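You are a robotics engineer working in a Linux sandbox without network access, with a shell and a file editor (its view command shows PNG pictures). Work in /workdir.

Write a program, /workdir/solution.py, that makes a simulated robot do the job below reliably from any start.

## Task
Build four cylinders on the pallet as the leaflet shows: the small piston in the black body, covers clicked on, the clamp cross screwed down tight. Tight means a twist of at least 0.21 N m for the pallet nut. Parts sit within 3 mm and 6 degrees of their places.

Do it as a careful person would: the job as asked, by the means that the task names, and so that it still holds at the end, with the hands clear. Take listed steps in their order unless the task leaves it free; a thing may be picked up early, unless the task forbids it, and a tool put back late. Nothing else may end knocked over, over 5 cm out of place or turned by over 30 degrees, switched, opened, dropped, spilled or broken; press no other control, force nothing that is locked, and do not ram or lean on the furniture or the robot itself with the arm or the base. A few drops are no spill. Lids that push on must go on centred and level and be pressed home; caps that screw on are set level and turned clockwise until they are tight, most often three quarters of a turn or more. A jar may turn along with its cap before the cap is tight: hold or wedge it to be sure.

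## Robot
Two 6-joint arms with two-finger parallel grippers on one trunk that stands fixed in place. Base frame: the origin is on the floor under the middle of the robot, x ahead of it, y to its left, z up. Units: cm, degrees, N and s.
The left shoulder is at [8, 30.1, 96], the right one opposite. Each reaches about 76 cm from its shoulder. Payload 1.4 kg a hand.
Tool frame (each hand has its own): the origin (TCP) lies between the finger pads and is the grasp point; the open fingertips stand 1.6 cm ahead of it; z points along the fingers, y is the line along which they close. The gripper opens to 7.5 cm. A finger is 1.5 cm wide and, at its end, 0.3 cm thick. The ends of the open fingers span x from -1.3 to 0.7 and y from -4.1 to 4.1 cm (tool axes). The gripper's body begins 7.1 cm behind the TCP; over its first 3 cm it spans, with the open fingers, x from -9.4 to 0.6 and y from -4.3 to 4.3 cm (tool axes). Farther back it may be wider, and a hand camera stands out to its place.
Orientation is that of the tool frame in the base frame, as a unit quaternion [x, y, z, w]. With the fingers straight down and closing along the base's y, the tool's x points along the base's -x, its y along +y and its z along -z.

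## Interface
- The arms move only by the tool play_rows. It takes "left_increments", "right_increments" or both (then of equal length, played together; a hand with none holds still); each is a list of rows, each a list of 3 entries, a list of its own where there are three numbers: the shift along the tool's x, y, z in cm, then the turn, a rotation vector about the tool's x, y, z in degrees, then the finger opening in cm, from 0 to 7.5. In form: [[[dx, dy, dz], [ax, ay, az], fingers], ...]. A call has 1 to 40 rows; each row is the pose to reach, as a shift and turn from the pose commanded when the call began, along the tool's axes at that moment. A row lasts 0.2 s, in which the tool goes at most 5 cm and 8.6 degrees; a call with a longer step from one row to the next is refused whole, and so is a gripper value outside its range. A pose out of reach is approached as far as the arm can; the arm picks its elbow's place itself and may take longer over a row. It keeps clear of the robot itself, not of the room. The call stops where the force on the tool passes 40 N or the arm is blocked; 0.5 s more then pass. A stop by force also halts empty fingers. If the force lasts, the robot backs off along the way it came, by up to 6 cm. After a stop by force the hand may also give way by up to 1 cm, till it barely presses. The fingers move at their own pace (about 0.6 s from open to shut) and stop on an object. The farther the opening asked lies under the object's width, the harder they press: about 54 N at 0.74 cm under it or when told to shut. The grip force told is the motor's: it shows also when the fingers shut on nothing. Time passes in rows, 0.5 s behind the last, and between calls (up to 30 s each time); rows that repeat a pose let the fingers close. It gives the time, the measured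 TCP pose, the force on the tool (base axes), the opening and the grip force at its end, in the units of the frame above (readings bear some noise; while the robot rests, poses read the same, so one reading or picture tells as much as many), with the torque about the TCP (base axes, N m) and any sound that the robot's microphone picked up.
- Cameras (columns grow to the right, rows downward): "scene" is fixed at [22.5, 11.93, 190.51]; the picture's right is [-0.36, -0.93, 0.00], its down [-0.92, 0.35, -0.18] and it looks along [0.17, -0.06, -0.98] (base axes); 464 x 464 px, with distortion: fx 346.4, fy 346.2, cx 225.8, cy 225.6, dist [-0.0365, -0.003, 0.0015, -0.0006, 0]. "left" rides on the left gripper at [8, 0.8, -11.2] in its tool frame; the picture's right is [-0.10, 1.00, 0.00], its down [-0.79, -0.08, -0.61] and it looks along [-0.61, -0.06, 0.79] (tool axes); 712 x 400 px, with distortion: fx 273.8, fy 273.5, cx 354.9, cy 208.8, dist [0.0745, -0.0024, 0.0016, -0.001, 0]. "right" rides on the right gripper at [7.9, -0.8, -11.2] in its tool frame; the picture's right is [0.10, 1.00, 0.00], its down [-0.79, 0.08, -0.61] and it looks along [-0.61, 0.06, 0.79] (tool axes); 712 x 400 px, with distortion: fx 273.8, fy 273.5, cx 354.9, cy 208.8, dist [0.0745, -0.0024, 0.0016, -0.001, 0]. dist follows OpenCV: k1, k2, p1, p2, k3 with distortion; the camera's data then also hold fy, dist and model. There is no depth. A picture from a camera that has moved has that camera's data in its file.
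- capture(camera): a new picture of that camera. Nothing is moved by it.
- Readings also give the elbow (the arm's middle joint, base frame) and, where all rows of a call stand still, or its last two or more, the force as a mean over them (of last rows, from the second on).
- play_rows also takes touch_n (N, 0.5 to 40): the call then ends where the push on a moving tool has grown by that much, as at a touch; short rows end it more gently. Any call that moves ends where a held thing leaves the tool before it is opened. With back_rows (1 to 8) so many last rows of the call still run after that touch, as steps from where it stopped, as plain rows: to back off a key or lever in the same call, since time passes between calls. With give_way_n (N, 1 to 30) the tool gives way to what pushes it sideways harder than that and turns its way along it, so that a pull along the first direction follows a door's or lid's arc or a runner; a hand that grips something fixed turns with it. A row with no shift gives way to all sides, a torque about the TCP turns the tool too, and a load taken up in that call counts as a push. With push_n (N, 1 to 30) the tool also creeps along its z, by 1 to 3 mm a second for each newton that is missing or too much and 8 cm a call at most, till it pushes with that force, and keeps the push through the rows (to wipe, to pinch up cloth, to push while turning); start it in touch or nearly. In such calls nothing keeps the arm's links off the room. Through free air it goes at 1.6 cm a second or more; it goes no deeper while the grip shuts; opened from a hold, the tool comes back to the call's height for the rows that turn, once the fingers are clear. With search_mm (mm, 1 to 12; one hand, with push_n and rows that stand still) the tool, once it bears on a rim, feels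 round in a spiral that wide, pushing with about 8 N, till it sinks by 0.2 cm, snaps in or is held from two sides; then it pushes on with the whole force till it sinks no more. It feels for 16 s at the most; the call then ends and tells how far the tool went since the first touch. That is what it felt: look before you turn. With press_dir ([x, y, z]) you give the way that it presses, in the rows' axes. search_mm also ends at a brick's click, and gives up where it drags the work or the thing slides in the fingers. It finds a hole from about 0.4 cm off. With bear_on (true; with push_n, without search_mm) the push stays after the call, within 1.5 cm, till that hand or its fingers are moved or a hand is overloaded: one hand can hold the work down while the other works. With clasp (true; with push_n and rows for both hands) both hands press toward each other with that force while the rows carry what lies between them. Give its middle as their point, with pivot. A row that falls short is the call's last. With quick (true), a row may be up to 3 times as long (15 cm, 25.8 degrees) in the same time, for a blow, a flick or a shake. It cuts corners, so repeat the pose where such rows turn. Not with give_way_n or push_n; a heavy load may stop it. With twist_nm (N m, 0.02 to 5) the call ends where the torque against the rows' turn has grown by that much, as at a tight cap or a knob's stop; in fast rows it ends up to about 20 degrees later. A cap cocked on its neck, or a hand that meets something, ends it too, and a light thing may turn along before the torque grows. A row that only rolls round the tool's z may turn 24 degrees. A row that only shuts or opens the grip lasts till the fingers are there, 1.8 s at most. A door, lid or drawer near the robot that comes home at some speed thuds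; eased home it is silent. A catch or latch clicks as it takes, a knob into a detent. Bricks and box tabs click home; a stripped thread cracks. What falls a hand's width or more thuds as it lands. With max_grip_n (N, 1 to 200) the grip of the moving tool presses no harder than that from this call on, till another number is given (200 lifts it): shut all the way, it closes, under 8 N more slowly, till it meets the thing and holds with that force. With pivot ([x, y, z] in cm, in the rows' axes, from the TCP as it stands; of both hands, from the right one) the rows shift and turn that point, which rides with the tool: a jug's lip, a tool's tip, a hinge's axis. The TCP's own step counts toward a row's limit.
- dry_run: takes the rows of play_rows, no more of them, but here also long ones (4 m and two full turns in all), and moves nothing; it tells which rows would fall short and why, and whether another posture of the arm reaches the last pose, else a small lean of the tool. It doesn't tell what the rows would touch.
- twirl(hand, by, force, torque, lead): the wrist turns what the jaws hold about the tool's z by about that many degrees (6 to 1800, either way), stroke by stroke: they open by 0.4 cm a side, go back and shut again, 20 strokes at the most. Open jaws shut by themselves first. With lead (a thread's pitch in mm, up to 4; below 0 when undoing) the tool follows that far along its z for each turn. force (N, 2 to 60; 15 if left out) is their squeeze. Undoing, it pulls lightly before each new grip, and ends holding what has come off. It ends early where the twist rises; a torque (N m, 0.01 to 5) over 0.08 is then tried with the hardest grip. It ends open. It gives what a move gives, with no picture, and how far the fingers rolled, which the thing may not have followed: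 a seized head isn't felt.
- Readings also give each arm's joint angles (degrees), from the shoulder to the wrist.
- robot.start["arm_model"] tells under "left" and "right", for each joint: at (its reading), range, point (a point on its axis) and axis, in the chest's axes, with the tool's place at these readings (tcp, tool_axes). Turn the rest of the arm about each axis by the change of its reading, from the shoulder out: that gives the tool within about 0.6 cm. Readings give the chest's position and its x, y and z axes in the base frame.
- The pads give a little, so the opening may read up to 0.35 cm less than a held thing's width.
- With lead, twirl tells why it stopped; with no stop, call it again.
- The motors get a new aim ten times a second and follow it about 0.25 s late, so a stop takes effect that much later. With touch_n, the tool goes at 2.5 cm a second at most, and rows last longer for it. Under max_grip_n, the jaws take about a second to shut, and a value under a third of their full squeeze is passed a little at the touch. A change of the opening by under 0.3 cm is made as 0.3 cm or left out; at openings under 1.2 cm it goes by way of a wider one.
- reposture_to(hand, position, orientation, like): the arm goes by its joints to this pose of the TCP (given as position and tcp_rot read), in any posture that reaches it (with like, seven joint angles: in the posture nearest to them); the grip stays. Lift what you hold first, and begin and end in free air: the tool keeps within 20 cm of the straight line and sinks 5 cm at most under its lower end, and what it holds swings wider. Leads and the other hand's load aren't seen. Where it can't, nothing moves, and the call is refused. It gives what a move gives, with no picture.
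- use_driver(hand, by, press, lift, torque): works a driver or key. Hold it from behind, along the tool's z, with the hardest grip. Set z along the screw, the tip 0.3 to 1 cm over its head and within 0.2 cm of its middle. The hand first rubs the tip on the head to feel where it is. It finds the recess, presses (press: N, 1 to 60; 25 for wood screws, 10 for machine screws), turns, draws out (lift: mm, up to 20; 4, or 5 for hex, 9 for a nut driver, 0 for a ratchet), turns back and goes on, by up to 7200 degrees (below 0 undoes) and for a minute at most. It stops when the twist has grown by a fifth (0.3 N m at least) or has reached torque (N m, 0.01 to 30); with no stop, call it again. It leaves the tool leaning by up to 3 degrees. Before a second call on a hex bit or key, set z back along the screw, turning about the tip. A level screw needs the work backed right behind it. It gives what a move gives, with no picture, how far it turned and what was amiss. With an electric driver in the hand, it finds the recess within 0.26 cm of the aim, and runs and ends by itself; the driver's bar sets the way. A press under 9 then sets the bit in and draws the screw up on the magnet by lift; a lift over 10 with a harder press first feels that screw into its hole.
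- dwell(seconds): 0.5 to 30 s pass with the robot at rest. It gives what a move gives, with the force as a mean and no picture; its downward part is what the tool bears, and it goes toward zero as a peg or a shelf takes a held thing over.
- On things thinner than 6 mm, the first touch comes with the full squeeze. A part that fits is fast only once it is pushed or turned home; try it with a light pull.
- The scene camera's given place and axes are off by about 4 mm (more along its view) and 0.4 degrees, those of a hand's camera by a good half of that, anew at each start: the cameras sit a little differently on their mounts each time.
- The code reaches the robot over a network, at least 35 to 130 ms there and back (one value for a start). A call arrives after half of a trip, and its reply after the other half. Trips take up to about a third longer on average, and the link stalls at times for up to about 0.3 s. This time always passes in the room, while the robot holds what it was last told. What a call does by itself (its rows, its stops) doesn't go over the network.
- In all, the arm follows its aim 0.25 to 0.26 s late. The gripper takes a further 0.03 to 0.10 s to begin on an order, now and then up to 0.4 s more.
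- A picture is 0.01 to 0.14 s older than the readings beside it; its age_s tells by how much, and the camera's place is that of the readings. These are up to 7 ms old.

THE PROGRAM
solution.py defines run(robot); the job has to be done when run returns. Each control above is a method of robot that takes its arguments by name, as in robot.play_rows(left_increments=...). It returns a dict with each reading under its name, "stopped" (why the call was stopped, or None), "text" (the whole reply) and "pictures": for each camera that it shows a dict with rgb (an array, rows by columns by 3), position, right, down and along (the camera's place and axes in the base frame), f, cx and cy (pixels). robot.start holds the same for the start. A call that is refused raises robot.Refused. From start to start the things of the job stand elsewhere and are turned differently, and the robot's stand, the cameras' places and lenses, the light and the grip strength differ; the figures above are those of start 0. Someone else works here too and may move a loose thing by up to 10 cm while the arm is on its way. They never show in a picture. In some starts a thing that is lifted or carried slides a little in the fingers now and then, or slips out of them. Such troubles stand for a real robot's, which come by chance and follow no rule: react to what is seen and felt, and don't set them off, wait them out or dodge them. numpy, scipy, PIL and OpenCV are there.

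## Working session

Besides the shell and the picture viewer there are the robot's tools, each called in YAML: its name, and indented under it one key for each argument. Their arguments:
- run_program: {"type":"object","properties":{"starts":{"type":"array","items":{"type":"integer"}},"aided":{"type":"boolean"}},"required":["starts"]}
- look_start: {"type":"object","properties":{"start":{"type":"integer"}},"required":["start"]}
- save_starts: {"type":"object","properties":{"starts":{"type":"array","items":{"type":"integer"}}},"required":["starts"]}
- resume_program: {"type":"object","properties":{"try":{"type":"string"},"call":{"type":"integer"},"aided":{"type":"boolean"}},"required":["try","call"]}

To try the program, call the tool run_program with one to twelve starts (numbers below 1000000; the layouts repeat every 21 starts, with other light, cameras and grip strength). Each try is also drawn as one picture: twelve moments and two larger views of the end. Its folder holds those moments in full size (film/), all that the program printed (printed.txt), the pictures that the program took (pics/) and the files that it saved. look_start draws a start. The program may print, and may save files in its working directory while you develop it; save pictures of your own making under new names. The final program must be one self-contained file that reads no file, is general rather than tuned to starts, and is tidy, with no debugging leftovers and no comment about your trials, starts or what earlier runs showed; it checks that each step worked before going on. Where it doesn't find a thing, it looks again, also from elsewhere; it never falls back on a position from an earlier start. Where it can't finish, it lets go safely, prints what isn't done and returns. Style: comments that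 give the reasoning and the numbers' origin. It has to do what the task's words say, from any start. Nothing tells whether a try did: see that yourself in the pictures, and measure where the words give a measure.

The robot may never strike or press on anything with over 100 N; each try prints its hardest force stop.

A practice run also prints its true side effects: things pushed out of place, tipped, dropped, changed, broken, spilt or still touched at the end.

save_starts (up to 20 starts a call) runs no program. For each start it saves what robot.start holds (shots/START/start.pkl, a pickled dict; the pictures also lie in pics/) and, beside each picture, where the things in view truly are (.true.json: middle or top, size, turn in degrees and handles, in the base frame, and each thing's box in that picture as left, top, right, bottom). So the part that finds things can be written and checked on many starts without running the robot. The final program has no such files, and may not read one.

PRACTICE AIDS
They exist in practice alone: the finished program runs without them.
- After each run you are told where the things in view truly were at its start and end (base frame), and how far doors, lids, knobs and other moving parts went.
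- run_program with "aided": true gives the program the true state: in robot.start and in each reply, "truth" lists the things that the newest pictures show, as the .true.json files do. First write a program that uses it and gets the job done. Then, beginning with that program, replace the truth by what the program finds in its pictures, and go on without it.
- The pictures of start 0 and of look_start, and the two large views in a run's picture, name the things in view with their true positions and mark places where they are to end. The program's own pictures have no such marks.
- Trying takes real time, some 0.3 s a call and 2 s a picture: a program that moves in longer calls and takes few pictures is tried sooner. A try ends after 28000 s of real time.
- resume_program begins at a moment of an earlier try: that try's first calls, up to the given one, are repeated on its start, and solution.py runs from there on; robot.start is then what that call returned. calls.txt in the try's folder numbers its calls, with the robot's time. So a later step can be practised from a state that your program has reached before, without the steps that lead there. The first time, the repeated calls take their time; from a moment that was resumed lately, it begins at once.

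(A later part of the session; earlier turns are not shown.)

```bash
cd /workdir; cat src/s55_find.py
```

```text
# ---------------------------------------------------------------- finding parts in a picture


# The black body's wall shows a quarter of the wood's brightness, and the silver one's three quarters.  The pallet's
# low rings blur with its white, and show 0.45 and 0.9.
BLACK_WALL, BLACK_RING = 0.45, 0.66


def widened(pixels, size):
    return cv2.dilate(pixels.astype(np.uint8), np.ones((size, size))) > 0


def colour_maps(picture):
    """For each colour name, the pixels that may be of it.  Ratios between the channels hardly change in a shadow."""
    r, g, b = np.moveaxis(cv2.GaussianBlur(picture.rgb, (0, 0), 0.5) + 4, -1, 0)
    warm, yellow, bright = np.log(r / g), np.log(g / b), (r + g + b) / (COLOUR[WOOD].sum() + 12)
    wood = (abs(warm - 0.205) < 0.1) & (abs(yellow - 0.36) < 0.13) & (bright > 0.45) & (bright < 1.45)
    plain = (abs(warm - 0.03) < 0.17) & (abs(yellow) < 0.24)
    colourless = (abs(warm - 0.08) < 0.26) & (abs(yellow - 0.05) < 0.3)
    red = (warm > 0.6) & (yellow < 0.2)
    black = (bright < 0.56) & (yellow < 0.33) & (warm > -0.25)
    brass = (yellow > 0.52) & (warm > 0.18) & (warm < 0.7)
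    maps = {"wood": wood, "white": plain & (bright > 0.85), "grey": plain & (bright > 0.3),
            "dark grey": (abs(warm + 0.04) < 0.2) & (abs(yellow + 0.06) < 0.25) & (bright > 0.25) & (bright < 1.15),
            "red": red, "orange": (warm > 0.55) & (yellow > 0.1), "blue": (warm < -0.22) & (yellow < -0.25),
            "yellow": (yellow > 0.7) & (warm < 0.5), "black": black, "brass": brass,
            "colourless": colourless, "coal": colourless & (bright < BLACK_WALL + 0.05),
            "mirror": (bright > BLACK_WALL) & (abs(warm - 0.12) < 0.2) & (abs(yellow - 0.2) < 0.3)}
    maps.update({"not " + name: ~pixels for name, pixels in maps.items()})
    maps["steel"] = ~wood & ~brass & (abs(warm - 0.12) < 0.32)
    maps["metal"] = maps["steel"] | maps["mirror"]
    # A piston's head has a red seal round it, and lying brass has a pale highlight.
    maps["black or seal"] = black | (yellow < 0.25) & (warm > 0.3)
    maps["brass or seal"] = ((yellow > 0.5) | (yellow > 0.25) & (warm > 0.36)) & (warm < 0.65)
    maps["near red"] = widened(red, 9)
    return maps


class Search:
    """Tries each kind of part at all places of the bench top that one picture shows."""

    def __init__(self, picture, eye, solids):
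        self.picture, self.eye, self.to_camera = picture, eye, inv(eye)
        self.maps = colour_maps(picture)
        # How far away the known things and the fingers are, at every third pixel.
        u, v = np.meshgrid(np.arange(1, picture.width + 1, 3), np.arange(1, picture.height + 1, 3))
        self.rays = picture.rays(np.c_[u.ravel(), v.ravel()])
        self.known, self.margin = np.full(u.shape, 1e4, np.float32), 1.5
        self.explain(solids)

    def explain(self, solids):
        depth = cast(solids, self.rays)[0].reshape(self.known.shape).astype(np.float32)
        self.known = np.minimum(self.known, cv2.erode(depth, np.ones((3, 3))))

    def test(self, places, points, colour):
        """For points of a part at each place (x, y, yaw): how many can be seen, and how many of those have the colour."""
        c, s = np.cos(places[:, 2:]), np.sin(places[:, 2:])
        spots = np.stack([places[:, :1] + c * points[:, 0] - s * points[:, 1], places[:, 1:2] + s * points[:, 0] + c * points[:, 1],
                          TABLE_Z + points[:, 2] + 0 * c], -1)
        spots = carry(self.to_camera, spots)
        pixels = self.picture.project(spots)
        seen = self.picture.inside(pixels, 1) & (spots[..., 2] > 3)
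        u, v = np.moveaxis(np.rint(pixels * seen[..., None]).astype(int), -1, 0)
        seen &= self.known[v // 3, u // 3] > spots[..., 2] + self.margin
        return seen.sum(1), (seen & self.maps[colour][v, u]).sum(1)

    def grid(self, kind, middle, reach):
        """Places within reach of middle at which the kind is worth trying, each with the yaw toward the camera."""
        gap = np.clip(0.25 * kind.radius, 0.22, 0.5 if kind is CROSS else 0.9)
        x, y = [a.ravel() for a in np.meshgrid(*[np.arange(m - reach, m + reach, gap) for m in middle])]
        # Beyond 50 cm a spring is under 9 pixels wide, and within 18 degrees of level all things hide each other.
        away = np.hypot(x - self.eye[0, 3], y - self.eye[1, 3])
        near = (away < min(50 if kind.radius < 2.1 else 60, 3.1 * (self.eye[2, 3] - TABLE_Z))) & (np.hypot(x - middle[0], y - middle[1]) < reach)
        return np.c_[x, y, np.arctan2(self.eye[1, 3] - y, self.eye[0, 3] - x)][near]

    def places(self, kind):
        """Likely poses of the kind standing on the bench, the best first, with their scores."""
        places = self.grid(kind, (52, 5), 62)
        colour, points = kind.probes[0]
        if kind.period:
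            hub = np.r_[ring(0.9, 1.0, 4)] if kind is CROSS else ring(4.0, 0.9, 8)
            seen, right = self.test(places, hub, colour)
            places = places[(right >= 0.45 * seen) & (right >= 3)]
            yaws = np.radians(np.arange(0, min(kind.period, 180), 7.5))
            places = np.c_[np.repeat(places[:, :2], len(yaws), 0), np.tile(yaws, len(places))]
        else:
            places = places[self.test(places, points[[0, len(points) // 2]], colour)[1] > 0]
        score = np.ones(len(places))
        for colour, points in kind.probes + [("wood", kind.around)]:
            seen, right = self.test(places, points, colour)
            share = right / np.maximum(seen, 1)
            keep = (share >= (0.75 if colour == "wood" and not kind.period else 0.65)) & (seen >= 0.5 * len(points))
            places, score = places[keep], (score * share * (seen / len(points)) ** 0.2)[keep]
        found = []
        while len(places) and len(found) < kind.count + 2:
            best = places[score.argmax()]
            close = norm(places[:, :2] - best[:2], axis=1) < 1.5 * kind.radius
            # All places that do about as well surround the true one.
            top = close & (score > 0.93 * score.max())
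            found.append((upright(*places[top, :2].mean(0), TABLE_Z, np.degrees(best[2])), score.max()))
            places, score = places[~close], score[~close]
        return found

    def wood_at(self, spots, height=0.0):
        """Which of these places (x, y) show bare wood, or wood behind them if they lie higher."""
        return self.test(np.c_[spots, np.zeros(len(spots))], UP[None] * height, "wood")[1] > 0


def coils(picture, at, solids):
    """A spring is as long as it is wide, so only its turns tell which way it lies; they show from within 22 cm.  For this
    pose in the camera's frame: how much the grey changes across where they should run, and how much along."""
    facing = np.degrees(np.arctan2(*inv(at)[1::-1, 3]))
    own = np.concatenate([ring(0.7, z, 7, facing + side - 40, facing + side + 40) for z in np.linspace(0.25, 1.3, 12) for side in (0, 180)])
    points = carry(at, own)
    pixels = picture.project(points)[:, None]
    along = unit(picture.project(carry(at, own + 0.01 * np.cross(UP, own)))[:, None] - pixels)
    seen = picture.inside(pixels[:, 0]) & (cast(solids, points / points[:, 2:])[0] > points[:, 2])
    return np.array([seen @ abs(picture.sample(picture.rgb, pixels + way / 2) - picture.sample(picture.rgb, pixels - way / 2)).sum((1, 2))
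                     for way in (along[..., ::-1] * [1, -1], along)]) + 1


class LooseSearch(Search):
    """One picture, made ready for the search for a part that may have fallen: it tells where it shows something new."""

    def __init__(self, picture, eye, room, hand, kind):
        super().__init__(picture, eye, [])
        self.room, self.hand = room, hand
        depth, stuff, _, which = cast(room + hand, self.rays)
        # Such a part may touch the known things.
        self.known, self.margin = depth.reshape(self.known.shape), -0.4
        # New is what differs from the usual colour of the surface that should show there: by 12 % in hue or 30 % in light.
        # Metal may show any light.
        small = cv2.resize(picture.rgb, self.known.shape[::-1], interpolation=cv2.INTER_AREA)
        colour, surfaces = np.log(small.reshape(-1, 3) + 4), which * len(COLOUR) + stuff
        for surface in np.unique(surfaces):
            own = surfaces == surface
            colour[own] -= np.log(COLOUR[WOOD] + 4) if stuff[own][0] == WOOD else np.median(colour[own], 0)
        new = (abs(np.diff(colour)).max(1) > 0.12) | (abs(colour.mean(1)) > 0.3) & ~np.isin(stuff, METALS)
        new = cv2.resize(np.uint8(new & (stuff != FINGER)).reshape(self.known.shape), (picture.width, picture.height), interpolation=cv2.INTER_NEAREST)
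        new = cv2.morphologyEx(new, cv2.MORPH_OPEN, np.ones((5, 5)))
        self.maps.update({"new": new > 0, "near new": widened(new, 15)})
        if kind is SMALL_PISTON:
            # Lying brass is as bright as the wood in one place and as dark as its shadow in the next, so it is painted flat.
            self.picture = copy.copy(picture)
            self.picture.expose(np.where((self.maps["brass or seal"] & (new > 0))[..., None], 0.7 * COLOUR[BRASS], picture.raw * picture.gain))

    def coils(self, at):
        return coils(self.picture, self.to_camera @ at, self.room + self.hand)

    def fit(self, kind, at, doubt, reaches, search=0):
        """A fit of the part alone.  The known things have told the camera's place to 0.05 cm and 0.08 degrees."""
        doubt = block_diag(np.diag(np.repeat([0.05, 0.08], 3) ** 2), doubt)
        return Fit(self.picture, [(kind.shape, self.to_camera @ at)], doubt, self.room, self.hand, reaches, search)


def has_colours(searches, kind, at):
    """Whether enough shows of a part at this pose, and has its colours.  A fit may have strayed onto another thing's edges."""
    for colour, points, least in kind.core:
        seen, right = np.sum([search.test(np.zeros((1, 3)), carry(at, points) - UP * TABLE_Z, colour) for search in searches], (0, 2))
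        shown = seen >= 0.25 * len(points)
        if shown and right < (least - 0.1) * seen:
            return False
    return shown


def loose_poses(searches, kind, grid, columns):
    """Tries a part in all the ways that it can lie at the places of the grid, on the bench or on top of the columns (x, y,
    top, radius).  Returns the poses that best suit the colours of all pictures, the best first."""
    found = []
    # The heights of the bench, the base plate, the pallet, its rings, a body and a cover.
    for floor in (0, 1.0, 1.8, 2.6, 5.0, 5.9):
        under = columns[abs(columns[:, 2] - TABLE_Z - floor) < 0.45]
        borne = grid[(norm(grid[:, None, :2] - under[:, :2], axis=-1) < under[:, 3] + 0.5 * kind.radius).any(1) | (floor == 0)]
        # A round part leans any way by its yaw alone.
        for lean, way in itertools.product(kind.leans if len(borne) else (), (0, 90, 180, 270)):
            if way and not (lean and kind.period):
                continue
            rest = pose(axes=turn(turn(UP * way)[:, 1] * lean)) @ pose(-UP * kind.core[-1][1][:, 2].mean())
            lift = UP * (floor - kind.lowest(rest))
            rest, places = moved(rest, lift), borne[sum(search.test(borne, lift[None], "near new")[1] for search in searches) > 0]
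            yaws = np.arange(0, kind.period, 7.5) if kind.period else np.arange(0, 360 if lean % 180 else 1, 15)
            places = np.c_[np.repeat(places[:, :2], len(yaws), 0), np.tile(np.radians(yaws), len(places))]
            score = np.ones(len(places))
            for colour, points, least in kind.core:
                seen, right = np.sum([search.test(places, carry(rest, points), colour) for search in searches], 0)
                keep = (right >= least * seen) & (seen >= 0.5 * len(points))
                places, score = places[keep], (score * right / np.maximum(seen, 1) * (seen / len(points)) ** 0.2)[keep]
            for _ in range(8):
                if len(places):
                    best = places[score.argmax()]
                    away = norm(places[:, :2] - best[:2], axis=1)
                    close = (away < 0.7 * kind.radius) & (abs(wrap(np.degrees(places[:, 2] - best[2]))) < 25)
                    top = close & (places[:, 2] == best[2]) & (score > 0.97 * score.max())
                    found.append((score.max(), upright(*places[top, :2].mean(0), TABLE_Z, np.degrees(best[2])) @ rest))
                    # Other places get their turn too.
                    places, score = places[~close], (score * np.where(away < 3, 0.9, 1))[~close]
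    return [at for _, at in sorted(found, key=lambda one: -one[0])]


class LooseFit:
    """One pose of a part, fitted to several pictures in turn.  It tells the share of the outline that is found, the
    outline's length, and how many more of the inner edges are found than the quarter that the grain feigns."""

    def __init__(self, searches, kind, at, spread=(0.7, 10.0)):
        doubt, self.share, self.count, self.inner = np.diag(np.repeat(spread, 3) ** 2), 0, 0, 0
        for reaches, search in itertools.product([(13, 8, 5, 3) if kind.period else (6, 4, 3), (2,)], searches):
            pixels = search.picture.focal[0] * np.sqrt(np.trace(doubt[:3, :3])) / norm((at - search.eye)[:3, 3])
            fit = search.fit(kind, at, doubt, reaches, int(min(pixels, 16)) if pixels > 5 else 0)
            if fit.counts[0] >= 6 and fit.shares[0] < 0.35:
                return
            at, doubt = at @ step_pose(fit.state[6:]), fit.doubt[6:, 6:] + np.diag(np.repeat([0.03, 0.5], 3) ** 2)
        self.at, found = at, 0
        for search in searches:
            fit = search.fit(kind, at, np.diag(np.repeat([0.02, 0.3], 3) ** 2), (2,))
            if fit.edges:
                outline = fit.edges.weight * fit.edges.change
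                found, self.count = found + outline @ fit.found, self.count + outline.sum()
                self.inner += (fit.found - 0.25) @ ~fit.edges.change
        self.share = found / max(self.count, 1)
```

```bash
cd /workdir; cat src/s60_world.py
```

```text
# ---------------------------------------------------------------- what is where


class Thing:
    def __init__(self, kind, at, slot):
        self.kind, self.at, self.slot = kind, at, slot
        # How often in a row it hasn't shown where it should, and how bright its walls have looked.
        self.placed, self.misses, self.shades = False, 0, []


class Eye:
    """A hand's camera: its mount as given and as found, and the errors of the arm that carries it."""

    def __init__(self, side, given_mount, slot):
        self.errors, self.slot = Errors(side), slot
        self.given_mount = self.mount = given_mount
        self.gain, self.opening = None, 7.5
        # The thing in the fingers, its width there, its pose in the tool frame, and that pose when it was taken or last slid.
        self.load = self.girth = self.hold = self.taken = None

    def hold_doubt(self, spread):
        """A covariance for steps of the load in its own frame, from their spread at the pads: level along the pads, across
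        them, and up.  Every part is gripped by a round wall, so it turns about its own axis as easily as between the pads."""
        tool = inv(self.taken)
        across = unit(tool[:3, 1] * [1, 1, 0])
        pads = pose(carry(tool, PAD), np.c_[np.cross(across, UP), across, UP])
        slopes = np.array([step_of(pads @ step_pose(0.01 * e) @ inv(pads)) * 100 for e in np.eye(6)]).T
        return slopes * np.square(spread) @ slopes.T + np.diag([0, 0, 0, 0, 0, spread[4] ** 2])


class View:
    """What one picture told: per thing its pose, the share of its edges that were found, and how many there were."""

    def __init__(self, picture, eye, read):
        self.picture, self.eye, self.read = picture, eye, read
        self.poses, self.shares, self.counts = {}, {}, {}

    def camera(self, values=None):
        return self.eye.errors.true(self.read, values) @ self.eye.mount

    def hand(self):
        eye = self.eye
        return hand_solids(inv(eye.mount), eye.opening) + ([(eye.load.kind.shape, inv(eye.mount) @ eye.hold)] if eye.load else [])

    def shows(self, thing):
        return self.shares.get(thing, 0) >= least_share(thing.kind) and self.counts[thing] >= 4

    def astray(self, fixed):
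        """Whether things are well in view, and yet none of them fits.  With fixed, only those count that can't have moved."""
        seen = [t for t, count in self.counts.items() if count > 30 and t is not self.eye.load
                and (t.placed and t.kind in (BASE, PALLET, CROSS) or not fixed)]
        return bool(seen) and not any(self.shows(t) for t in seen)


def least_share(kind):
    """The share of its edges that a thing shows where it truly is.  Bare metal shows fewer."""
    return 0.45 if kind in (SPRING, BODIES[SILVER], *PISTONS) else 0.55


def convincing(kind, share, count):
    """Whether a fit is good enough to tell a part that wasn't known to be there."""
    return share >= least_share(kind) + 0.2 and count >= (6 if kind is SPRING else 12)


class World:
    """A Kalman filter over both arms' errors and the poses of all things, fed by the hands' pictures."""

    # What a single picture gets wrong about a thing however many edges it shows: cm and degrees.
    SCATTER = np.array([0.025, 0.025, 0.025, 0.15, 0.15, 0.15])
    # How well a part's pose at the pads is known when it has been taken, and when it may have slid between them.
    FIRM, LOOSE = (0.06, 0.05, 0.06, 0.4, 0.8, 0.4), (0.15, 0.06, 0.4, 0.6, 4.0, 0.6)

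    def __init__(self):
        self.doubt = np.diag(np.tile(Errors.SPREAD, 2) ** 2)
        self.eyes, self.things = [], []
        # For each kind, the places that a part of it has gone from; and the kinds of those that have only just fallen.
        self.gone, self.dropped = {}, []
        # The middles of 1 cm cells over all that the arms reach, and which of them have been seen as bare wood.
        self.cells = np.stack(np.meshgrid(np.arange(15.0, 90), np.arange(-70.0, 80), indexing="ij"), -1)
        self.bare = np.zeros(self.cells.shape[:2], bool)
        self.safe = self.bare.copy()

    def mark_safe(self):
        """Seen from outside, the bench's wooden side passes for more of its top.  So nothing is put down except between
        places where things have stood."""
        sides = ConvexHull(np.concatenate([columns_of(t)[:, :2] for t in self.things])).equations
        self.safe = (self.cells @ sides[:, :2].T + sides[:, 2] < 0).all(-1)

    def add_eye(self, side, given_mount):
        self.eyes.append(Eye(side, given_mount, len(self.eyes) * len(Errors.SPREAD)))
        return self.eyes[-1]

    def add(self, kind, at):
        """A part that has been found.  It is a missing one, if it lies where that stood or there would be too many otherwise."""
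        lost = sorted((t for t in self.all_of(kind) if t.misses), key=lambda t: norm(t.at[:2, 3] - at[:2, 3]))
        if lost and (norm(lost[0].at[:2, 3] - at[:2, 3]) < 2 * kind.radius or len(self.all_of(kind)) >= kind.count):
            self.things.remove(lost[0])
        self.things.append(Thing(kind, at, len(self.doubt)))
        self.doubt = np.pad(self.doubt, (0, 6))
        return self.things[-1]

    def lay(self, thing, at, spread=(0.4, 0.4, 0.4, 5, 5, 5)):
        """The thing is now at this pose, give or take these shifts and turns along and about the base's axes."""
        own = slice(thing.slot, thing.slot + 6)
        self.doubt[own] = self.doubt[:, own] = 0
        self.doubt[own, own] = np.diag(spread) ** 2
        thing.at, thing.misses = at, 0

    def put(self, thing, at, spread):
        """The thing now stands upright here, give or take spread (cm)."""
        yaw_spread = min(np.degrees(spread / thing.kind.radius), 6.0) if thing.kind.period else 0.01
        self.lay(thing, upright(*at[:3, 3], yaw_of(at)), (spread, spread, 0, 0, 0, yaw_spread))

    def forget(self, thing):
        self.things.remove(thing)
        self.gone.setdefault(thing.kind, []).append(thing.at[:2, 3])

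    def drop(self, thing):
        self.forget(thing)
        self.dropped.append(thing.kind)

    def unsettle(self, eye):
        """The hand may be far from where it is thought to be, in this posture."""
        local = np.arange(len(Errors.SPREAD))[Errors.LOCAL] + eye.slot
        self.doubt[local, local] += np.repeat([0.6, 1.5], 3) ** 2

    def stir(self, thing, spread):
        """The thing has been touched, and may have moved by that much."""
        self.doubt[[thing.slot, thing.slot + 1], [thing.slot, thing.slot + 1]] += spread ** 2

    def scatter(self, thing):
        return self.SCATTER * (4 if thing.kind is SPRING else 1)

    def standing(self):
        return [t for t in self.things if all(t is not eye.load for eye in self.eyes)]

    def all_of(self, kind):
        return [t for t in self.things if t.kind is kind]

    def open_view(self, eye, data, reading):
        """The camera's place is reckoned from the tool's reading, since it is by that reading that the hand is steered."""
        view = View(Picture(data, eye.gain), eye, reading)
        eye.gain = view.picture.gain
        errors = eye.errors
        q = joints_for(errors.side, view.read)[0]
        kept = errors.fading(q)
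        local = np.arange(len(Errors.SPREAD))[Errors.LOCAL] + eye.slot
        errors.values[Errors.LOCAL] *= kept
        errors.posture = q
        self.doubt[local] *= kept
        self.doubt[:, local] *= kept
        self.doubt[local, local] += (1 - kept ** 2) * Errors.SPREAD[Errors.LOCAL] ** 2
        return view

    def in_view(self, view):
        to_camera = inv(view.camera())
        found = []
        for thing in self.standing():
            middle = carry(to_camera @ thing.at, UP * thing.kind.height / 2)
            corners = carry(to_camera @ thing.at, np.r_[ring(thing.kind.radius, 0, 6), [UP * thing.kind.height]])
            if norm(middle) < 55 and (view.picture.inside(view.picture.project(corners), 0) & (corners[:, 2] > 3)).any():
                found.append(thing)
        return found

    def background(self, view, without=()):
        to_camera = inv(view.camera())
        return ([(t.kind.shape, to_camera @ t.at) for t in self.in_view(view) if t not in without and not t.misses]
                + [(TABLE, to_camera @ pose(UP * TABLE_Z))])

    def fit(self, view, things, scatter):
        """Fits the things to the view.  Returns the fit, and its unknowns' slopes and covariance."""
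        eye, camera = view.eye, view.camera()
        to_camera, values = inv(camera), eye.errors.values
        slopes = np.zeros((6 + 6 * len(things), len(self.doubt)))
        for k, e in enumerate(np.eye(len(values))):
            slopes[:6, eye.slot + k] = step_of(inv(view.camera(values + 0.01 * e)) @ camera) * 100
        for i, thing in enumerate(things):
            slopes[6 + 6 * i:12 + 6 * i, thing.slot:thing.slot + 6] = block_diag(thing.at[:3, :3].T, thing.at[:3, :3].T)
        spread = [[0.02] * 3 + [0.04] * 3] + [scatter.get(t, self.scatter(t)) for t in things]
        doubt = slopes @ self.doubt @ slopes.T + np.diag(np.concatenate(spread) ** 2)
        solids = [(t.kind.shape, to_camera @ t.at) for t in things]
        # The first search along each edge reaches over two standard deviations of where the things show.
        shifts = [np.sqrt(np.trace(doubt[:3, :3]) + np.trace(doubt[6 + 6 * i:9 + 6 * i, 6 + 6 * i:9 + 6 * i])) / norm(at[:3, 3])
                  for i, (_, at) in enumerate(solids)]
        pixels = 1.2 * view.picture.focal[0] * (max(shifts, default=0) + np.radians(np.sqrt(np.trace(doubt[3:6, 3:6]))))
        reaches = [r for r in (13, 8, 5) if r < 1.6 * pixels] + [4, 2]
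        fit = Fit(view.picture, solids, doubt, self.background(view, things), view.hand(), reaches, int(min(pixels, 40)) if pixels > 8 else 0)
        return fit, slopes, doubt

    def fit_load(self, view):
        """Finds where the part sits in the fingers.  Its place on the bench told its distance from the camera better
        than its size does, so that is kept unless the picture shows that it has slid."""
        eye = view.eye
        loose, firm = eye.hold_doubt(self.LOOSE), eye.hold_doubt(self.FIRM)
        down = inv(view.camera())[:3, :3] @ -UP
        fit = None
        # A part slides the way its weight pulls it, by up to a centimetre at a time, and may turn meanwhile; its axis
        # stays midway between the fingers.  Such a fit is believed only where it shows clearly more edges.
        slides = np.arange(0, 1.4 if eye.girth == eye.load.kind.width else 2.8, 0.45)
        yaws = sorted(range(-20, 21, 4), key=abs) if eye.load.kind.period else (0,)
        guesses = [(slide, yaw, (5, 3, 2) if slide else (8, 5, 3, 2)) for yaw in yaws for slide in slides]
        for slide, yaw, reaches in [(0, 0, (4, 2))] + guesses:
            if yaw and needed > 0.8:
                break
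            first = moved(inv(eye.mount) @ eye.taken @ upright(0, 0, 0, yaw), slide * down)
            other = Fit(view.picture, [(eye.load.kind.shape, first)], block_diag(1e-6 * np.eye(6), loose), self.background(view),
                        hand_solids(inv(eye.mount), eye.opening), reaches)
            centred = abs(carry(eye.mount @ other.poses[0], np.outer((0, 3), UP))[:, 1]).max() < 0.3
            if fit is None:
                fit, start, needed = other, eye.taken, other.shares[0] + 0.08
            elif centred and other.shares[0] > needed:
                fit, start, needed = other, eye.mount @ first, other.shares[0]
            if needed > 0.95:
                break
        view.shares[eye.load], view.counts[eye.load], view.load_fit = fit.shares[0], fit.counts[0], fit
        if not view.shows(eye.load):
            return
        own = inv(fit.doubt[6:, 6:])
        noise = inv(own - 0.999 * inv(loose))
        seen = noise @ own @ fit.state[6:]
        noise += np.diag(self.scatter(eye.load) ** 2)
        surprise = seen @ np.linalg.solve(firm + noise, seen)
        slid = surprise > 16 or not np.allclose(start, eye.taken)
        doubt = loose if slid else firm
        eye.hold = start @ step_pose(doubt @ np.linalg.solve(doubt + noise, seen))
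        note("    hold", "share %.2f/%d" % (fit.shares[0], fit.counts[0]), "surprise %.1f" % surprise, "loose", fit.state[6:], "used", step_of(inv(eye.taken) @ eye.hold))
        if slid:
            eye.taken = eye.hold

    def learn(self, view, scatter=None):
        """Fits all that the view should show, and takes what fits into the filter."""
        eye = view.eye
        if eye.load:
            self.fit_load(view)
        # A spring inside its body shows too little of itself.
        things = tried = [t for t in self.in_view(view) if not (t.placed and t.kind is SPRING)]
        for _ in range(3):
            if not things:
                break
            fit, slopes, doubt = self.fit(view, things, scatter or {})
            for thing, share, count in zip(things, fit.shares, fit.counts):
                view.shares[thing], view.counts[thing] = share, count
            # A thing that doesn't fit has been moved, or is hidden by something unknown; it mustn't pull the rest.
            wrong = [t for t in things if view.counts[t] >= 4 and not view.shows(t)]
            if not wrong:
                self.update(view, things, fit, slopes, doubt)
                break
            things = [t for t in things if t not in wrong]
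        for thing in tried:
            if view.counts[thing] >= 4:
                thing.misses = 0 if view.shows(thing) or thing.placed else thing.misses + 1
            if view.shows(thing) and not thing.placed:
                self.judge_shades(view, thing)

    def shade(self, view, at, radius, heights):
        """How bright an upright round wall looks against the wood: a list of one number, or of none if it is hidden."""
        camera = view.camera()
        facing = np.degrees(np.arctan2(*carry(inv(at), camera[:3, 3])[1::-1]))
        points = carry(inv(camera) @ at, np.concatenate([ring(radius, z, 7, facing - 55, facing + 55) for z in heights]))
        pixels = view.picture.project(points)
        seen = view.picture.inside(pixels) & (cast(self.background(view) + view.hand(), points / points[:, 2:])[0] > points[:, 2] - 0.3)
        if seen.sum() < 6:
            return []
        return [np.median(view.picture.sample(view.picture.rgb, pixels[seen, None]).sum(-1)) / COLOUR[WOOD].sum()]

    def judge_shades(self, view, thing):
        """Black or silver: that tells two bodies apart, and the pallet's ends.  All views have a say."""
        if thing.kind in (BODIES[BLACK], BODIES[SILVER]):
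            thing.shades += self.shade(view, thing.at, 1.98, (1.2, 2.4))
            if thing.shades:
                thing.kind = BODIES[BLACK if np.median(thing.shades) < BLACK_WALL else SILVER]
        elif thing.kind is PALLET:
            thing.shades += [(shade - BLACK_RING) * (1 if stuff == SILVER else -1) for spot, stuff in NESTS if stuff != RED
                             for shade in self.shade(view, thing.at @ pose((*spot, 0)), 2.45, (1.1, 1.3))]
            if sum(thing.shades) < 0:
                thing.at, thing.shades = thing.at @ upright(0, 0, 0, 180), [-shade for shade in thing.shades]

    def judge_pins(self, view, base):
        """Only its pins tell the base plate's ends apart.  Returns how many more edges speak for its yaw than against."""
        at, doubt = inv(view.camera()) @ view.poses[base], np.diag(np.repeat([0.01, 0.01, 0.03, 0.1], 3) ** 2)
        room = self.background(view, [base]) + [(BARE_PLATE, at)]
        fits = [Fit(view.picture, [(PIN_PAIR, at @ upright(0, 0, 0, yaw))], doubt, room, view.hand(), (2, 2)) for yaw in (0, 180)]
        return (fits[0].shares[0] - fits[1].shares[0]) * min(fit.counts[0] for fit in fits)

    def update(self, view, things, fit, slopes, doubt):
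        eye = view.eye
        gain = self.doubt @ slopes.T @ inv(doubt)
        self.doubt -= gain @ (doubt - fit.doubt) @ gain.T
        self.doubt = (self.doubt + self.doubt.T) / 2
        change = gain @ fit.state
        # The errors act on the camera's pose not quite linearly; a second step makes up for that.
        own = slice(eye.slot, eye.slot + len(Errors.SPREAD))
        camera = view.camera()
        left_over = slopes[:6] @ change - step_of(inv(view.camera(eye.errors.values + change[own])) @ camera)
        change[own] += Errors.SPREAD ** 2 * (slopes[:6, own].T @ np.linalg.solve(slopes[:6, own] * Errors.SPREAD ** 2 @ slopes[:6, own].T, left_over))
        for other in self.eyes:
            other.errors.values += change[other.slot:other.slot + len(Errors.SPREAD)]
        for thing in self.things:
            step = change[thing.slot:thing.slot + 6]
            thing.at = pose(thing.at[:3, 3] + step[:3], turn(step[3:]) @ thing.at[:3, :3])
        camera = view.camera()
        for thing, at in zip(things, fit.poses):
            view.poses[thing] = camera @ at
        view.fit = fit

    def confirm(self, view, kind, at, without=()):
        """Fits one part by itself near a pose.  Returns the share of its edges found, their number and its pose."""
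        camera = view.camera()
        to_camera = inv(camera)
        room = self.background(view, without)
        # While the arm's errors are little known, the bench top's height and slope in the picture are so too.
        own = slice(view.eye.slot, view.eye.slot + 6)
        loose = np.sqrt(np.diag(self.doubt)[own] / Errors.SPREAD[:6] ** 2)[3:5].max()
        doubt = np.diag(np.r_[[0.01] * 6, 0.5, 0.5, 0.05 + 1.5 * loose, [0.2 + 4 * loose] * 2, 5.0 if kind.period else 0.01] ** 2)
        tries = []
        for yaw in (0, 180) if kind.period == 360 else (0,):
            fit = Fit(view.picture, [(kind.shape, to_camera @ at @ upright(0, 0, 0, yaw))], doubt, room, view.hand(),
                      reaches=(13, 8, 5, 3, 2) if kind.period else (4, 3, 2))
            tries.append((fit.shares[0], fit.counts[0], camera @ fit.poses[0]))
        return max(tries, key=lambda found: found[0])

    def discover(self, view, kinds):
        """Adds the standing parts of these kinds that the view shows and that aren't known yet, and drops those that are gone."""
        camera = view.camera()
        to_camera = inv(camera)
        search = Search(view.picture, camera, self.background(view)[:-1] + view.hand())
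        for thing in [t for t in self.standing() if t.misses]:
            _, _, radius, top = thing.kind.columns[0]
            if all(search.wood_at(carry(thing.at, ring(0.6 * radius, 0, 6))[:, :2], height).all() for height in (0, top)):
                self.forget(thing)
        new = []
        for kind in kinds:
            for at, score in search.places(kind):
                if score < (0.85 if kind is SPRING else 0.6):
                    continue
                share, count, at = self.confirm(view, kind, at)
                if convincing(kind, share, count) and all(norm(t.at[:2, 3] - at[:2, 3]) > max(t.kind.width, kind.width) / 2 + 0.5
                                                          for t in self.standing() if not t.misses):
                    new.append(self.add(kind, at))
                    self.put(new[-1], pose((*at[:2, 3], TABLE_Z), at[:3, :3]), 2.0 if kind is BASE else 0.4)
                    search.explain([(kind.shape, to_camera @ at)])
                    self.things = [t for t in self.things if not (t.misses and norm(t.at[:2, 3] - at[:2, 3]) < kind.width / 2 + 1)]
        near = norm(self.cells - camera[:2, 3], axis=-1) < 3.1 * (camera[2, 3] - TABLE_Z)
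        self.bare[near] |= search.wood_at(self.cells[near])
        return new

    def loose_search(self, view, kind):
        return LooseSearch(view.picture, view.camera(), self.background(view), view.hand(), kind)

    def on_bench(self, places):
        """Those of the places where wood or the base plate has been seen, or that lie in a small gap between such."""
        base = self.all_of(BASE)[0]
        plate = (abs((self.cells - base.at[:2, 3]) @ base.at[:2, :2]) < [10, 7.2]).all(-1)
        bench = cv2.morphologyEx(np.pad(self.bare | plate, 9).astype(np.uint8), cv2.MORPH_CLOSE, np.ones((13, 13)))
        i, j = np.rint(places[:, :2] - self.cells[0, 0] + 9).astype(int).clip(0, np.array(bench.shape) - 1).T
        return places[bench[i, j] > 0]

    def discover_fallen(self, searches, kind, middle, reach, seats=(), guesses=(), checked=()):
        """The pose in which a part that may have fallen fits the pictures best, or None.  It is near one of the seats or
        guesses, or within reach of middle and not at a place that has been checked.  In its seat, metal mirrors the body."""
        grid = self.on_bench(searches[0].grid(kind, middle, reach))
        for place in checked:
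            grid = grid[norm(grid[:, :2] - place, axis=1) > 3]
        columns = np.concatenate([columns_of(t) for t in self.standing() if t.placed])
        fits = [LooseFit(searches, kind, at) for at in loose_poses(searches, kind, grid, columns)[:60 + 15 * len(searches)]]
        fits += [LooseFit(searches, kind, at, (0.15, 1.5) if lean_of(at) < 3 else (0.3, 8.0)) for at in [*seats, *guesses]]
        fits = [fit for fit in fits if convincing(kind, fit.share, fit.count) and kind.lowest(fit.at) > TABLE_Z - 0.7]
        fits.sort(key=lambda fit: (least_share(kind) - fit.share) * fit.count - 0.15 * fit.inner)
        best = next((fit for fit in fits if any(norm((fit.at - at)[:3, 3]) < 0.4 for at in seats) or has_colours(searches, kind, fit.at)), None)
        if not best:
            return None
        if kind in BODIES.values():
            # Turned end for end a body has the same outline; only its bore tells which way it lies.
            twin = LooseFit(searches, kind, best.at @ pose(UP * BODY_TOP, turn([180, 0, 0])), (0.03, 0.5))
            best = max(best, twin, key=lambda fit: fit.inner if fit.count else -np.inf)
        note("    loose", len(fits), best.share, best.count, best.inner)
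        if kind is SPRING and len(searches) > 1:
            ways = [np.eye(3)] + [turn(UP * yaw) @ turn([0, 90, 0]) for yaw in range(0, 180, 6)]
            poses = [pose(carry(best.at, UP * 0.75), axes) @ pose(-UP * 0.75) for axes in ways]
            ratios = [np.divide(*sum(search.coils(at) for search in searches)) for at in poses]
            note("    coils", ratios[0], max(ratios))
            return poses[np.argmax(ratios)] if max(ratios) > 1.4 else None
        return best.at
```

```bash
cd /workdir; cat src/s65_room.py src/s70_arm.py
```

```text
# ---------------------------------------------------------------- room for the hand

# The robot's beam, on which both arms stand: its front face and its top, with the room that dry_run asks for.
BEAM_X, BEAM_TOP = 17.4, 86.0
# The point of the pads that a part's axis runs through; for any tilt that axis leaves the pads by their lowest corner.
PAD = np.array([0.1, 0.0, 0.7])
FINGER_CORNER, FAR_CORNER = np.array([FINGER_NEAR, 0.0, 1.4]), np.array([FINGER_LEVELS[0][1], 0.0, 1.4])


def hand_points(opening, mount):
    """Points on the hand's skin (tool frame), each with the room that it needs under it."""
    points = []
    levels = np.array(FINGER_LEVELS)[::-1]
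    for z in np.r_[np.arange(1.4, -2, -0.6), np.arange(-2.6, -7.3, -0.9)]:
        far, inner, outer = [np.interp(z, levels[:, 0], levels[:, k]) for k in (1, 2, 3)]
        for x in np.linspace(FINGER_NEAR, far, int((FINGER_NEAR - far) / 1.1) + 2):
            points += [(x, side * (opening / 2 + y), z, 0.02 + 0.1 * (1.4 - z)) for side in (1, -1) for y in (inner, outer + 0.1)]
    points += [(x, y, -6.2, 0.8) for x in (0.8, -3, -6, -9.4) for y in np.linspace(-4.4, 4.4, 9)]
    points += [(x - 4.4, y, z, 1.0) for z in (-10, -14, -18) for x, y, _ in ring(5.0, 0, 10)]
    camera = mount[:3, 3]
    points += [(*(share * camera + (1 - share) * np.array([0, 0, -11.0])), 1.5) for share in np.linspace(0.1, 0.9, 6)]
    # The camera's housing lies behind its lens; its size was felt by lowering it onto the bench.
    points += [(*spot, 0.5) for spot in carry(mount, list(itertools.product((-1.4, 0, 1.4), (-0.7, 1.2), (-2.3, -1.1, 0.2))))]
    return np.array(points)


def load_points(kind, hold):
    """The same for a part in the fingers.  It may hang askew by 4 degrees."""
    points = np.concatenate([ring(r, z, 8) + [x, y, 0] for x, y, r, top in kind.columns[::1 + len(kind.columns) // 40] for z in (0, top)])
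    if kind is PALLET:
        points = np.r_[points[::7], frame_points(7.9, 6.2, 0)]
    return np.c_[carry(hold, points), 0.07 * norm(points[:, :2], axis=1)]


def columns_of(thing):
    """Upright cylinders (x, y, top, radius) that contain the thing.  A leaning column takes several."""
    x, y, radius, top = thing.kind.columns.T
    slant = np.sin(np.radians(lean_of(thing.at)))
    return np.concatenate([np.c_[carry(thing.at, np.c_[x, y, share * top]) + np.outer(radius * slant, UP), radius]
                           for share in ((1,) if lean_of(thing.at) < 3 else (1, 0.67, 0.33, 0))])


class Room:
    """For each height, the level distance from every place to the nearest thing that rises above it."""

    CELL, CORNER, SIZE = 0.2, np.array([0.0, -75.0]), (480, 780)

    def __init__(self, columns):
        columns = np.array(columns)
        tops = np.ceil(columns[:, 2] * 5 - 0.3) / 5
        self.tops = np.r_[np.unique(tops), BEAM_TOP]
        free = np.ones(self.SIZE, np.uint8)
        free[:int(BEAM_X / self.CELL)] = 0
        self.distance = np.full((len(self.tops) + 1,) + self.SIZE, 30.0, np.float32)
        for k, top in list(enumerate(self.tops))[::-1]:
            for x, y, _, r in columns[tops == top]:
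                middle = np.rint(([x, y] - self.CORNER) / self.CELL * 16).astype(int)[::-1]
                cv2.circle(free, tuple(middle.tolist()), int((r / self.CELL - 0.3) * 16), 0, -1, shift=4)
            self.distance[k] = cv2.distanceTransform(free, cv2.DIST_L2, 5) * self.CELL

    def clearance(self, poses, points, extra=0.0):
        """For each pose, the least level distance of the points to things that come within their room plus extra."""
        spots = np.einsum("...ij,pj->...pi", poses[..., :3, :3], points[:, :3]) + poses[..., None, :3, 3]
        height = spots[..., 2] - points[:, 3] - extra
        i, j = np.moveaxis(np.rint((spots[..., :2] - self.CORNER) / self.CELL).astype(int).clip(0, np.array(self.SIZE) - 1), -1, 0)
        return (self.distance[np.searchsorted(self.tops, height), i, j] * (height > TABLE_Z)).min(-1)


# ---------------------------------------------------------------- moving an arm


class Trouble(Exception):
    """A step didn't work out; the text says how."""


class Dropped(Trouble):
    """The part has left the fingers."""


class Hopeless(Trouble):
    """Trying again wouldn't help."""


OUT_OF_REACH = "out of reach"
# The joints' stiffness (N m per radian), from pressing the fingertips on the bench.
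STIFFNESS = np.array([80.0, 80.0, 80.0, 10.0, 10.0, 10.0])
STEADY_PICTURES = 14


def between(a, b, share):
    return pose(a[:3, 3] + share * (b - a)[:3, 3], a[:3, :3] @ turn(share * turn_of(inv(a) @ b)))


def rows_needed(a, b, length, angle=8.2):
    return int(max(1, np.ceil(norm((b - a)[:3, 3]) / length), np.ceil(norm(turn_of(inv(a) @ b)) / angle)))


def line(a, b, length, angle=8.2):
    count = rows_needed(a, b, length, angle)
    return [between(a, b, (k + 1) / count) for k in range(count)]


class Arm:
    """One arm.  Poses are true ones unless they are called readings; the aim is the reading last commanded."""

    def __init__(self, robot, world, name):
        self.robot, self.world, self.name, self.side = robot, world, name, 1 if name == "left" else -1
        self.take(robot.start)
        self.aim, self.opening, self.trim, self.halted = self.reading, 7.5, np.zeros(6), False
        self.snaps, self.checks = 0, STEADY_PICTURES
        self.eye = world.add_eye(self.side, inv(self.reading) @ Picture(robot.start["pictures"][name]).read)
        self.errors = self.eye.errors

    def take(self, reply):
        def read(what):
            return np.array(reply[f"{self.name}_{what}"], float)

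        self.reading = pose(read("position"), Rotation.from_quat(read("tcp_rot")).as_matrix())
        self.force, self.torque, self.width = read("contact_force"), read("wrist_torque"), float(read("gripper_width"))
        self.text = reply["text"]

    def tool(self):
        return self.errors.true(self.reading)

    def strain(self, poses):
        """For tool poses: the wrist's distance from the shoulder, and how far the joints are from their stops."""
        offsets, front, back = self.errors.parts(joints_for(self.side, self.reading)[0], self.errors.values)
        q, stretch = joints_for(self.side, inv(front) @ poses @ inv(back))
        q = q - offsets
        return stretch, np.minimum(q - JOINT_LOW, JOINT_HIGH - q).min(-1)

    def play(self, readings, opening=None, **options):
        """Commands one reading per row.  Returns why the arm stopped early, or None."""
        self.opening = self.opening if opening is None else float(np.clip(opening, 0, 7.5))
        readings = [within_ranges(self.side, at) for at in readings]
        # A row may be 5 cm and 8.6 degrees long.
        readings = [at for a, b in zip([self.aim] + readings[:-1], readings) for at in line(a, b, 4.9, 8.5)]
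        for first in range(0, len(readings), 40):
            steps = [step_of(inv(self.aim) @ at) for at in readings[first:first + 40]]
            rows = [[step[:3].tolist(), step[3:].tolist(), self.opening] for step in steps]
            try:
                reply = self.robot.play_rows(**{self.name + "_increments": rows}, **options)
            except self.robot.Refused as refusal:
                raise Trouble(f"a move was refused: {refusal}")
            self.take(reply)
            self.aim, self.eye.opening = readings[first + len(rows) - 1], self.width
            self.snaps += bool(re.search("heard.*(snap|click)", self.text))
            # A row that falls short ends the call too.
            stopped = reply["stopped"] or (OUT_OF_REACH if OUT_OF_REACH in self.text else None)
            if stopped:
                self.aim, self.trim, self.halted = self.reading, np.zeros(6), True
            if self.eye.load and self.opening == 0 and self.width < self.eye.girth - 0.6:
                raise Dropped(f"the {self.eye.load.kind.name} left the fingers")
            if stopped:
                return stopped
        return None

    def grip(self, opening, **options):
        self.play([self.aim], opening, **options)

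    def trimmed(self, reading):
        return pose(reading[:3, 3] + self.trim[:3], turn(self.trim[3:]) @ reading[:3, :3])

    def go(self, at, length=1.0, learn=1.0, opening=None, **options):
        """A straight, short move.  Friction holds each joint some 0.3 degrees off its command; what that leaves over
        (or the share of it in learn) is added to the next commands."""
        reading = self.errors.read(at)
        stopped = self.play(line(self.aim, self.trimmed(reading), length, 6.0), opening, **options)
        if not stopped:
            self.learn(reading, learn)
        return stopped

    def learn(self, reading, share):
        left_over = turn_of(reading @ inv(self.reading))
        self.trim[:3] = np.clip(self.trim[:3] + share * (reading - self.reading)[:3, 3], -1.6, 1.6)
        self.trim[3:] = np.clip(self.trim[3:] + 0.7 * share * left_over * (abs(left_over) > 0.3), -2.5, 2.5)

    def settle(self, at, level, height, tries=4, length=0.6):
        """Goes there, and again till the tool is within level of the place and within height of its height."""
        for _ in range(tries):
            miss = (self.tool() - at)[:3, 3]
            if norm(miss[:2]) < level and abs(miss[2]) < height and norm(turn_of(inv(at) @ self.tool())) < 0.8:
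                break
            if self.go(at, length):
                raise Trouble(f"the {self.name} hand met something")

    def straining(self, reading, force):
        """The command that makes the soft joints push with this force (N, base axes) while the tool is held at a reading."""
        q = joints_for(self.side, reading)[0]
        slopes = [(tool_for(self.side, q + 0.1 * e) - tool_for(self.side, q))[:3, 3] / 100 / np.radians(0.1) for e in np.eye(6)]
        return tool_for(self.side, q + np.degrees(np.array(slopes) @ force / STIFFNESS))

    def pushing(self, at, force):
        return self.trimmed(self.straining(self.errors.read(at), force))

    def pressing(self, at, force):
        """The command for a firm push downward.  The robot stops where its soft wrist is bent by 9 degrees, which takes
        1.6 N m.  So the push leans till its line passes within 5 cm of the wrist."""
        reach = (at - joint_frames(self.side, joints_for(self.side, at)[0])[3])[:3, 3]
        lever = reach * [1, 1, 0]
        return self.pushing(at, force * (unit(lever) * max(0, norm(lever) - 5) / -reach[2] - UP))

    def wiggle(self, at):
        """Presses down with 3 N and circles twice with up to 0.8 N, which frees the joints from their friction and lets
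        a part find its chamfer.  A command that merely lies lower would push outward nearly as hard as down."""
        sizes = np.r_[np.linspace(0.2, 0.8, 6), [0.8] * 8, 0.5, 0.2]
        return self.play([self.pushing(at, turn(UP * 360 / 7 * k)[:, 0] * size - UP * min(3, 1 + k)) for k, size in enumerate(sizes)])

    def rise(self, by):
        """Straight up.  A stop leaves the robot's own command known to a centimetre only; in free air the tool shows it."""
        self.go(self.within_reach(moved(self.tool(), UP * by)), 0.9, learn=0)
        if self.halted:
            self.aim, self.halted = self.reading, False

    def within_reach(self, at, stretch=51.1):
        """The pose, drawn toward the shoulder if need be."""
        while self.strain(at)[0] > stretch:
            at = moved(at, 0.1 * unit((root_of(self.side) - at[:3, 3]) * [1, 1, 0]))
        return at

    def travel(self, goal, room, opening=None):
        """A long move through free air.  Where a row falls short, the rest of the way is planned anew."""
        heavy = bool(self.eye.load) and self.eye.load.kind is PALLET
        for _ in range(3):
            rows = self.route(goal, room, opening)
            stopped = self.play([self.straining(at, UP * PALLET_WEIGHT) for at in rows] if heavy else rows, opening)
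            if stopped != OUT_OF_REACH:
                break
        if stopped:
            raise Trouble(f"the {self.name} hand was stopped on its way: {stopped}")
        if self.halted:
            self.aim, self.halted = self.reading, False
        self.trim = np.r_[(self.aim - self.reading)[:3, 3], turn_of(self.aim @ inv(self.reading)) * heavy]

    def route(self, goal, room, opening):
        """Straight up, across by the joints as low as the things allow, and straight down to the goal."""
        start = self.tool()
        points = hand_points(max(self.width, opening or 0), self.eye.mount)
        if self.eye.load:
            points = np.r_[points, load_points(self.eye.load.kind, self.eye.hold)]
        # A part may have been moved unseen, so nothing passes lower than the tallest of them (4.6 cm) and 1 cm more.
        lowest = max(max(min(at[2, 3], 88.0), at[2, 3] + TABLE_Z + 5.6 - carry(at, points[:, :3])[:, 2].min()) for at in (start, goal))
        for height in np.arange(lowest, 104, 1.0):
            ends = [self.within_reach(moved(at, UP * max(0, height - at[2, 3]))) for at in (start, goal)]
            q0, q1 = [joints_for(self.side, self.errors.read(at))[0] for at in ends]
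            across = np.array([tool_for(self.side, q0 + share * (q1 - q0)) for share in np.linspace(0, 1, 31)])
            true = np.array([self.errors.true(across[0]) @ inv(across[0]), self.errors.true(across[-1]) @ inv(across[-1])])
            path = [between(*true, share) @ at for share, at in zip(np.linspace(0, 1, 31), across)]
            # On the move the tool strays from its command by up to a centimetre.
            if room.clearance(np.array(path), points, 1.2).min() > 1.5:
                break
        else:
            raise Trouble("there is no free way for the hand")
        # The first and the last row are short, to start and end gently.
        pace = np.cumsum([0] + [max(norm((b - a)[:3, 3]) / (3.6 if self.eye.load else 4.5), norm(turn_of(inv(a) @ b)) / 7.8)
                                for a, b in zip(across[:-1], across[1:])])
        marks = np.r_[0.4, np.linspace(0.4, pace[-1] - 0.4, int(pace[-1] + 0.2) + 1)[1:], pace[-1]] if pace[-1] > 1 else pace[-1:]
        last = self.errors.read(goal)
        up = line(self.aim, across[0], 2.0) if ends[0][2, 3] > start[2, 3] + 0.3 else []
        over = [tool_for(self.side, q0 + share * (q1 - q0)) for share in np.interp(marks, pace, np.linspace(0, 1, 31))]
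        down = line(across[-1], last, 1.6) if ends[1][2, 3] > goal[2, 3] + 0.05 else []
        rows = up + over + down
        return rows + rows[-1:]

    def capture(self):
        return self.robot.capture(camera=self.name)["pictures"][self.name]

    def picture(self):
        """A picture and its reading.  After a move the wrist may tremble for a second, which throws a picture off by degrees
        though the readings hardly show it.  So each is checked against a second one, till enough in a row have been steady."""
        data = self.capture()
        for _ in range(5 if self.checks > 0 else 0):
            before, data = data, self.capture()
            note("    drift", drift(before, data))
            if drift(before, data) < 1.0:
                break
            self.checks = STEADY_PICTURES
            self.play([self.aim] * 2)
            data = self.capture()
        self.checks -= 1
        return data, self.reading

    def look(self, scatter=None):
        """A picture, taken into what is known.  One that doesn't fit is taken again; if the fixed things still don't show
        where they should, the arm's errors are greater than was thought."""
        for attempt in range(3):
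            view = self.world.open_view(self.eye, *self.picture())
            self.world.learn(view, scatter)
            if not view.astray(fixed=attempt > 0) or attempt == 2:
                return view
            self.checks = max(self.checks, 2)
            self.play([self.aim] * 2)
            if attempt:
                self.world.unsettle(self.eye)
```

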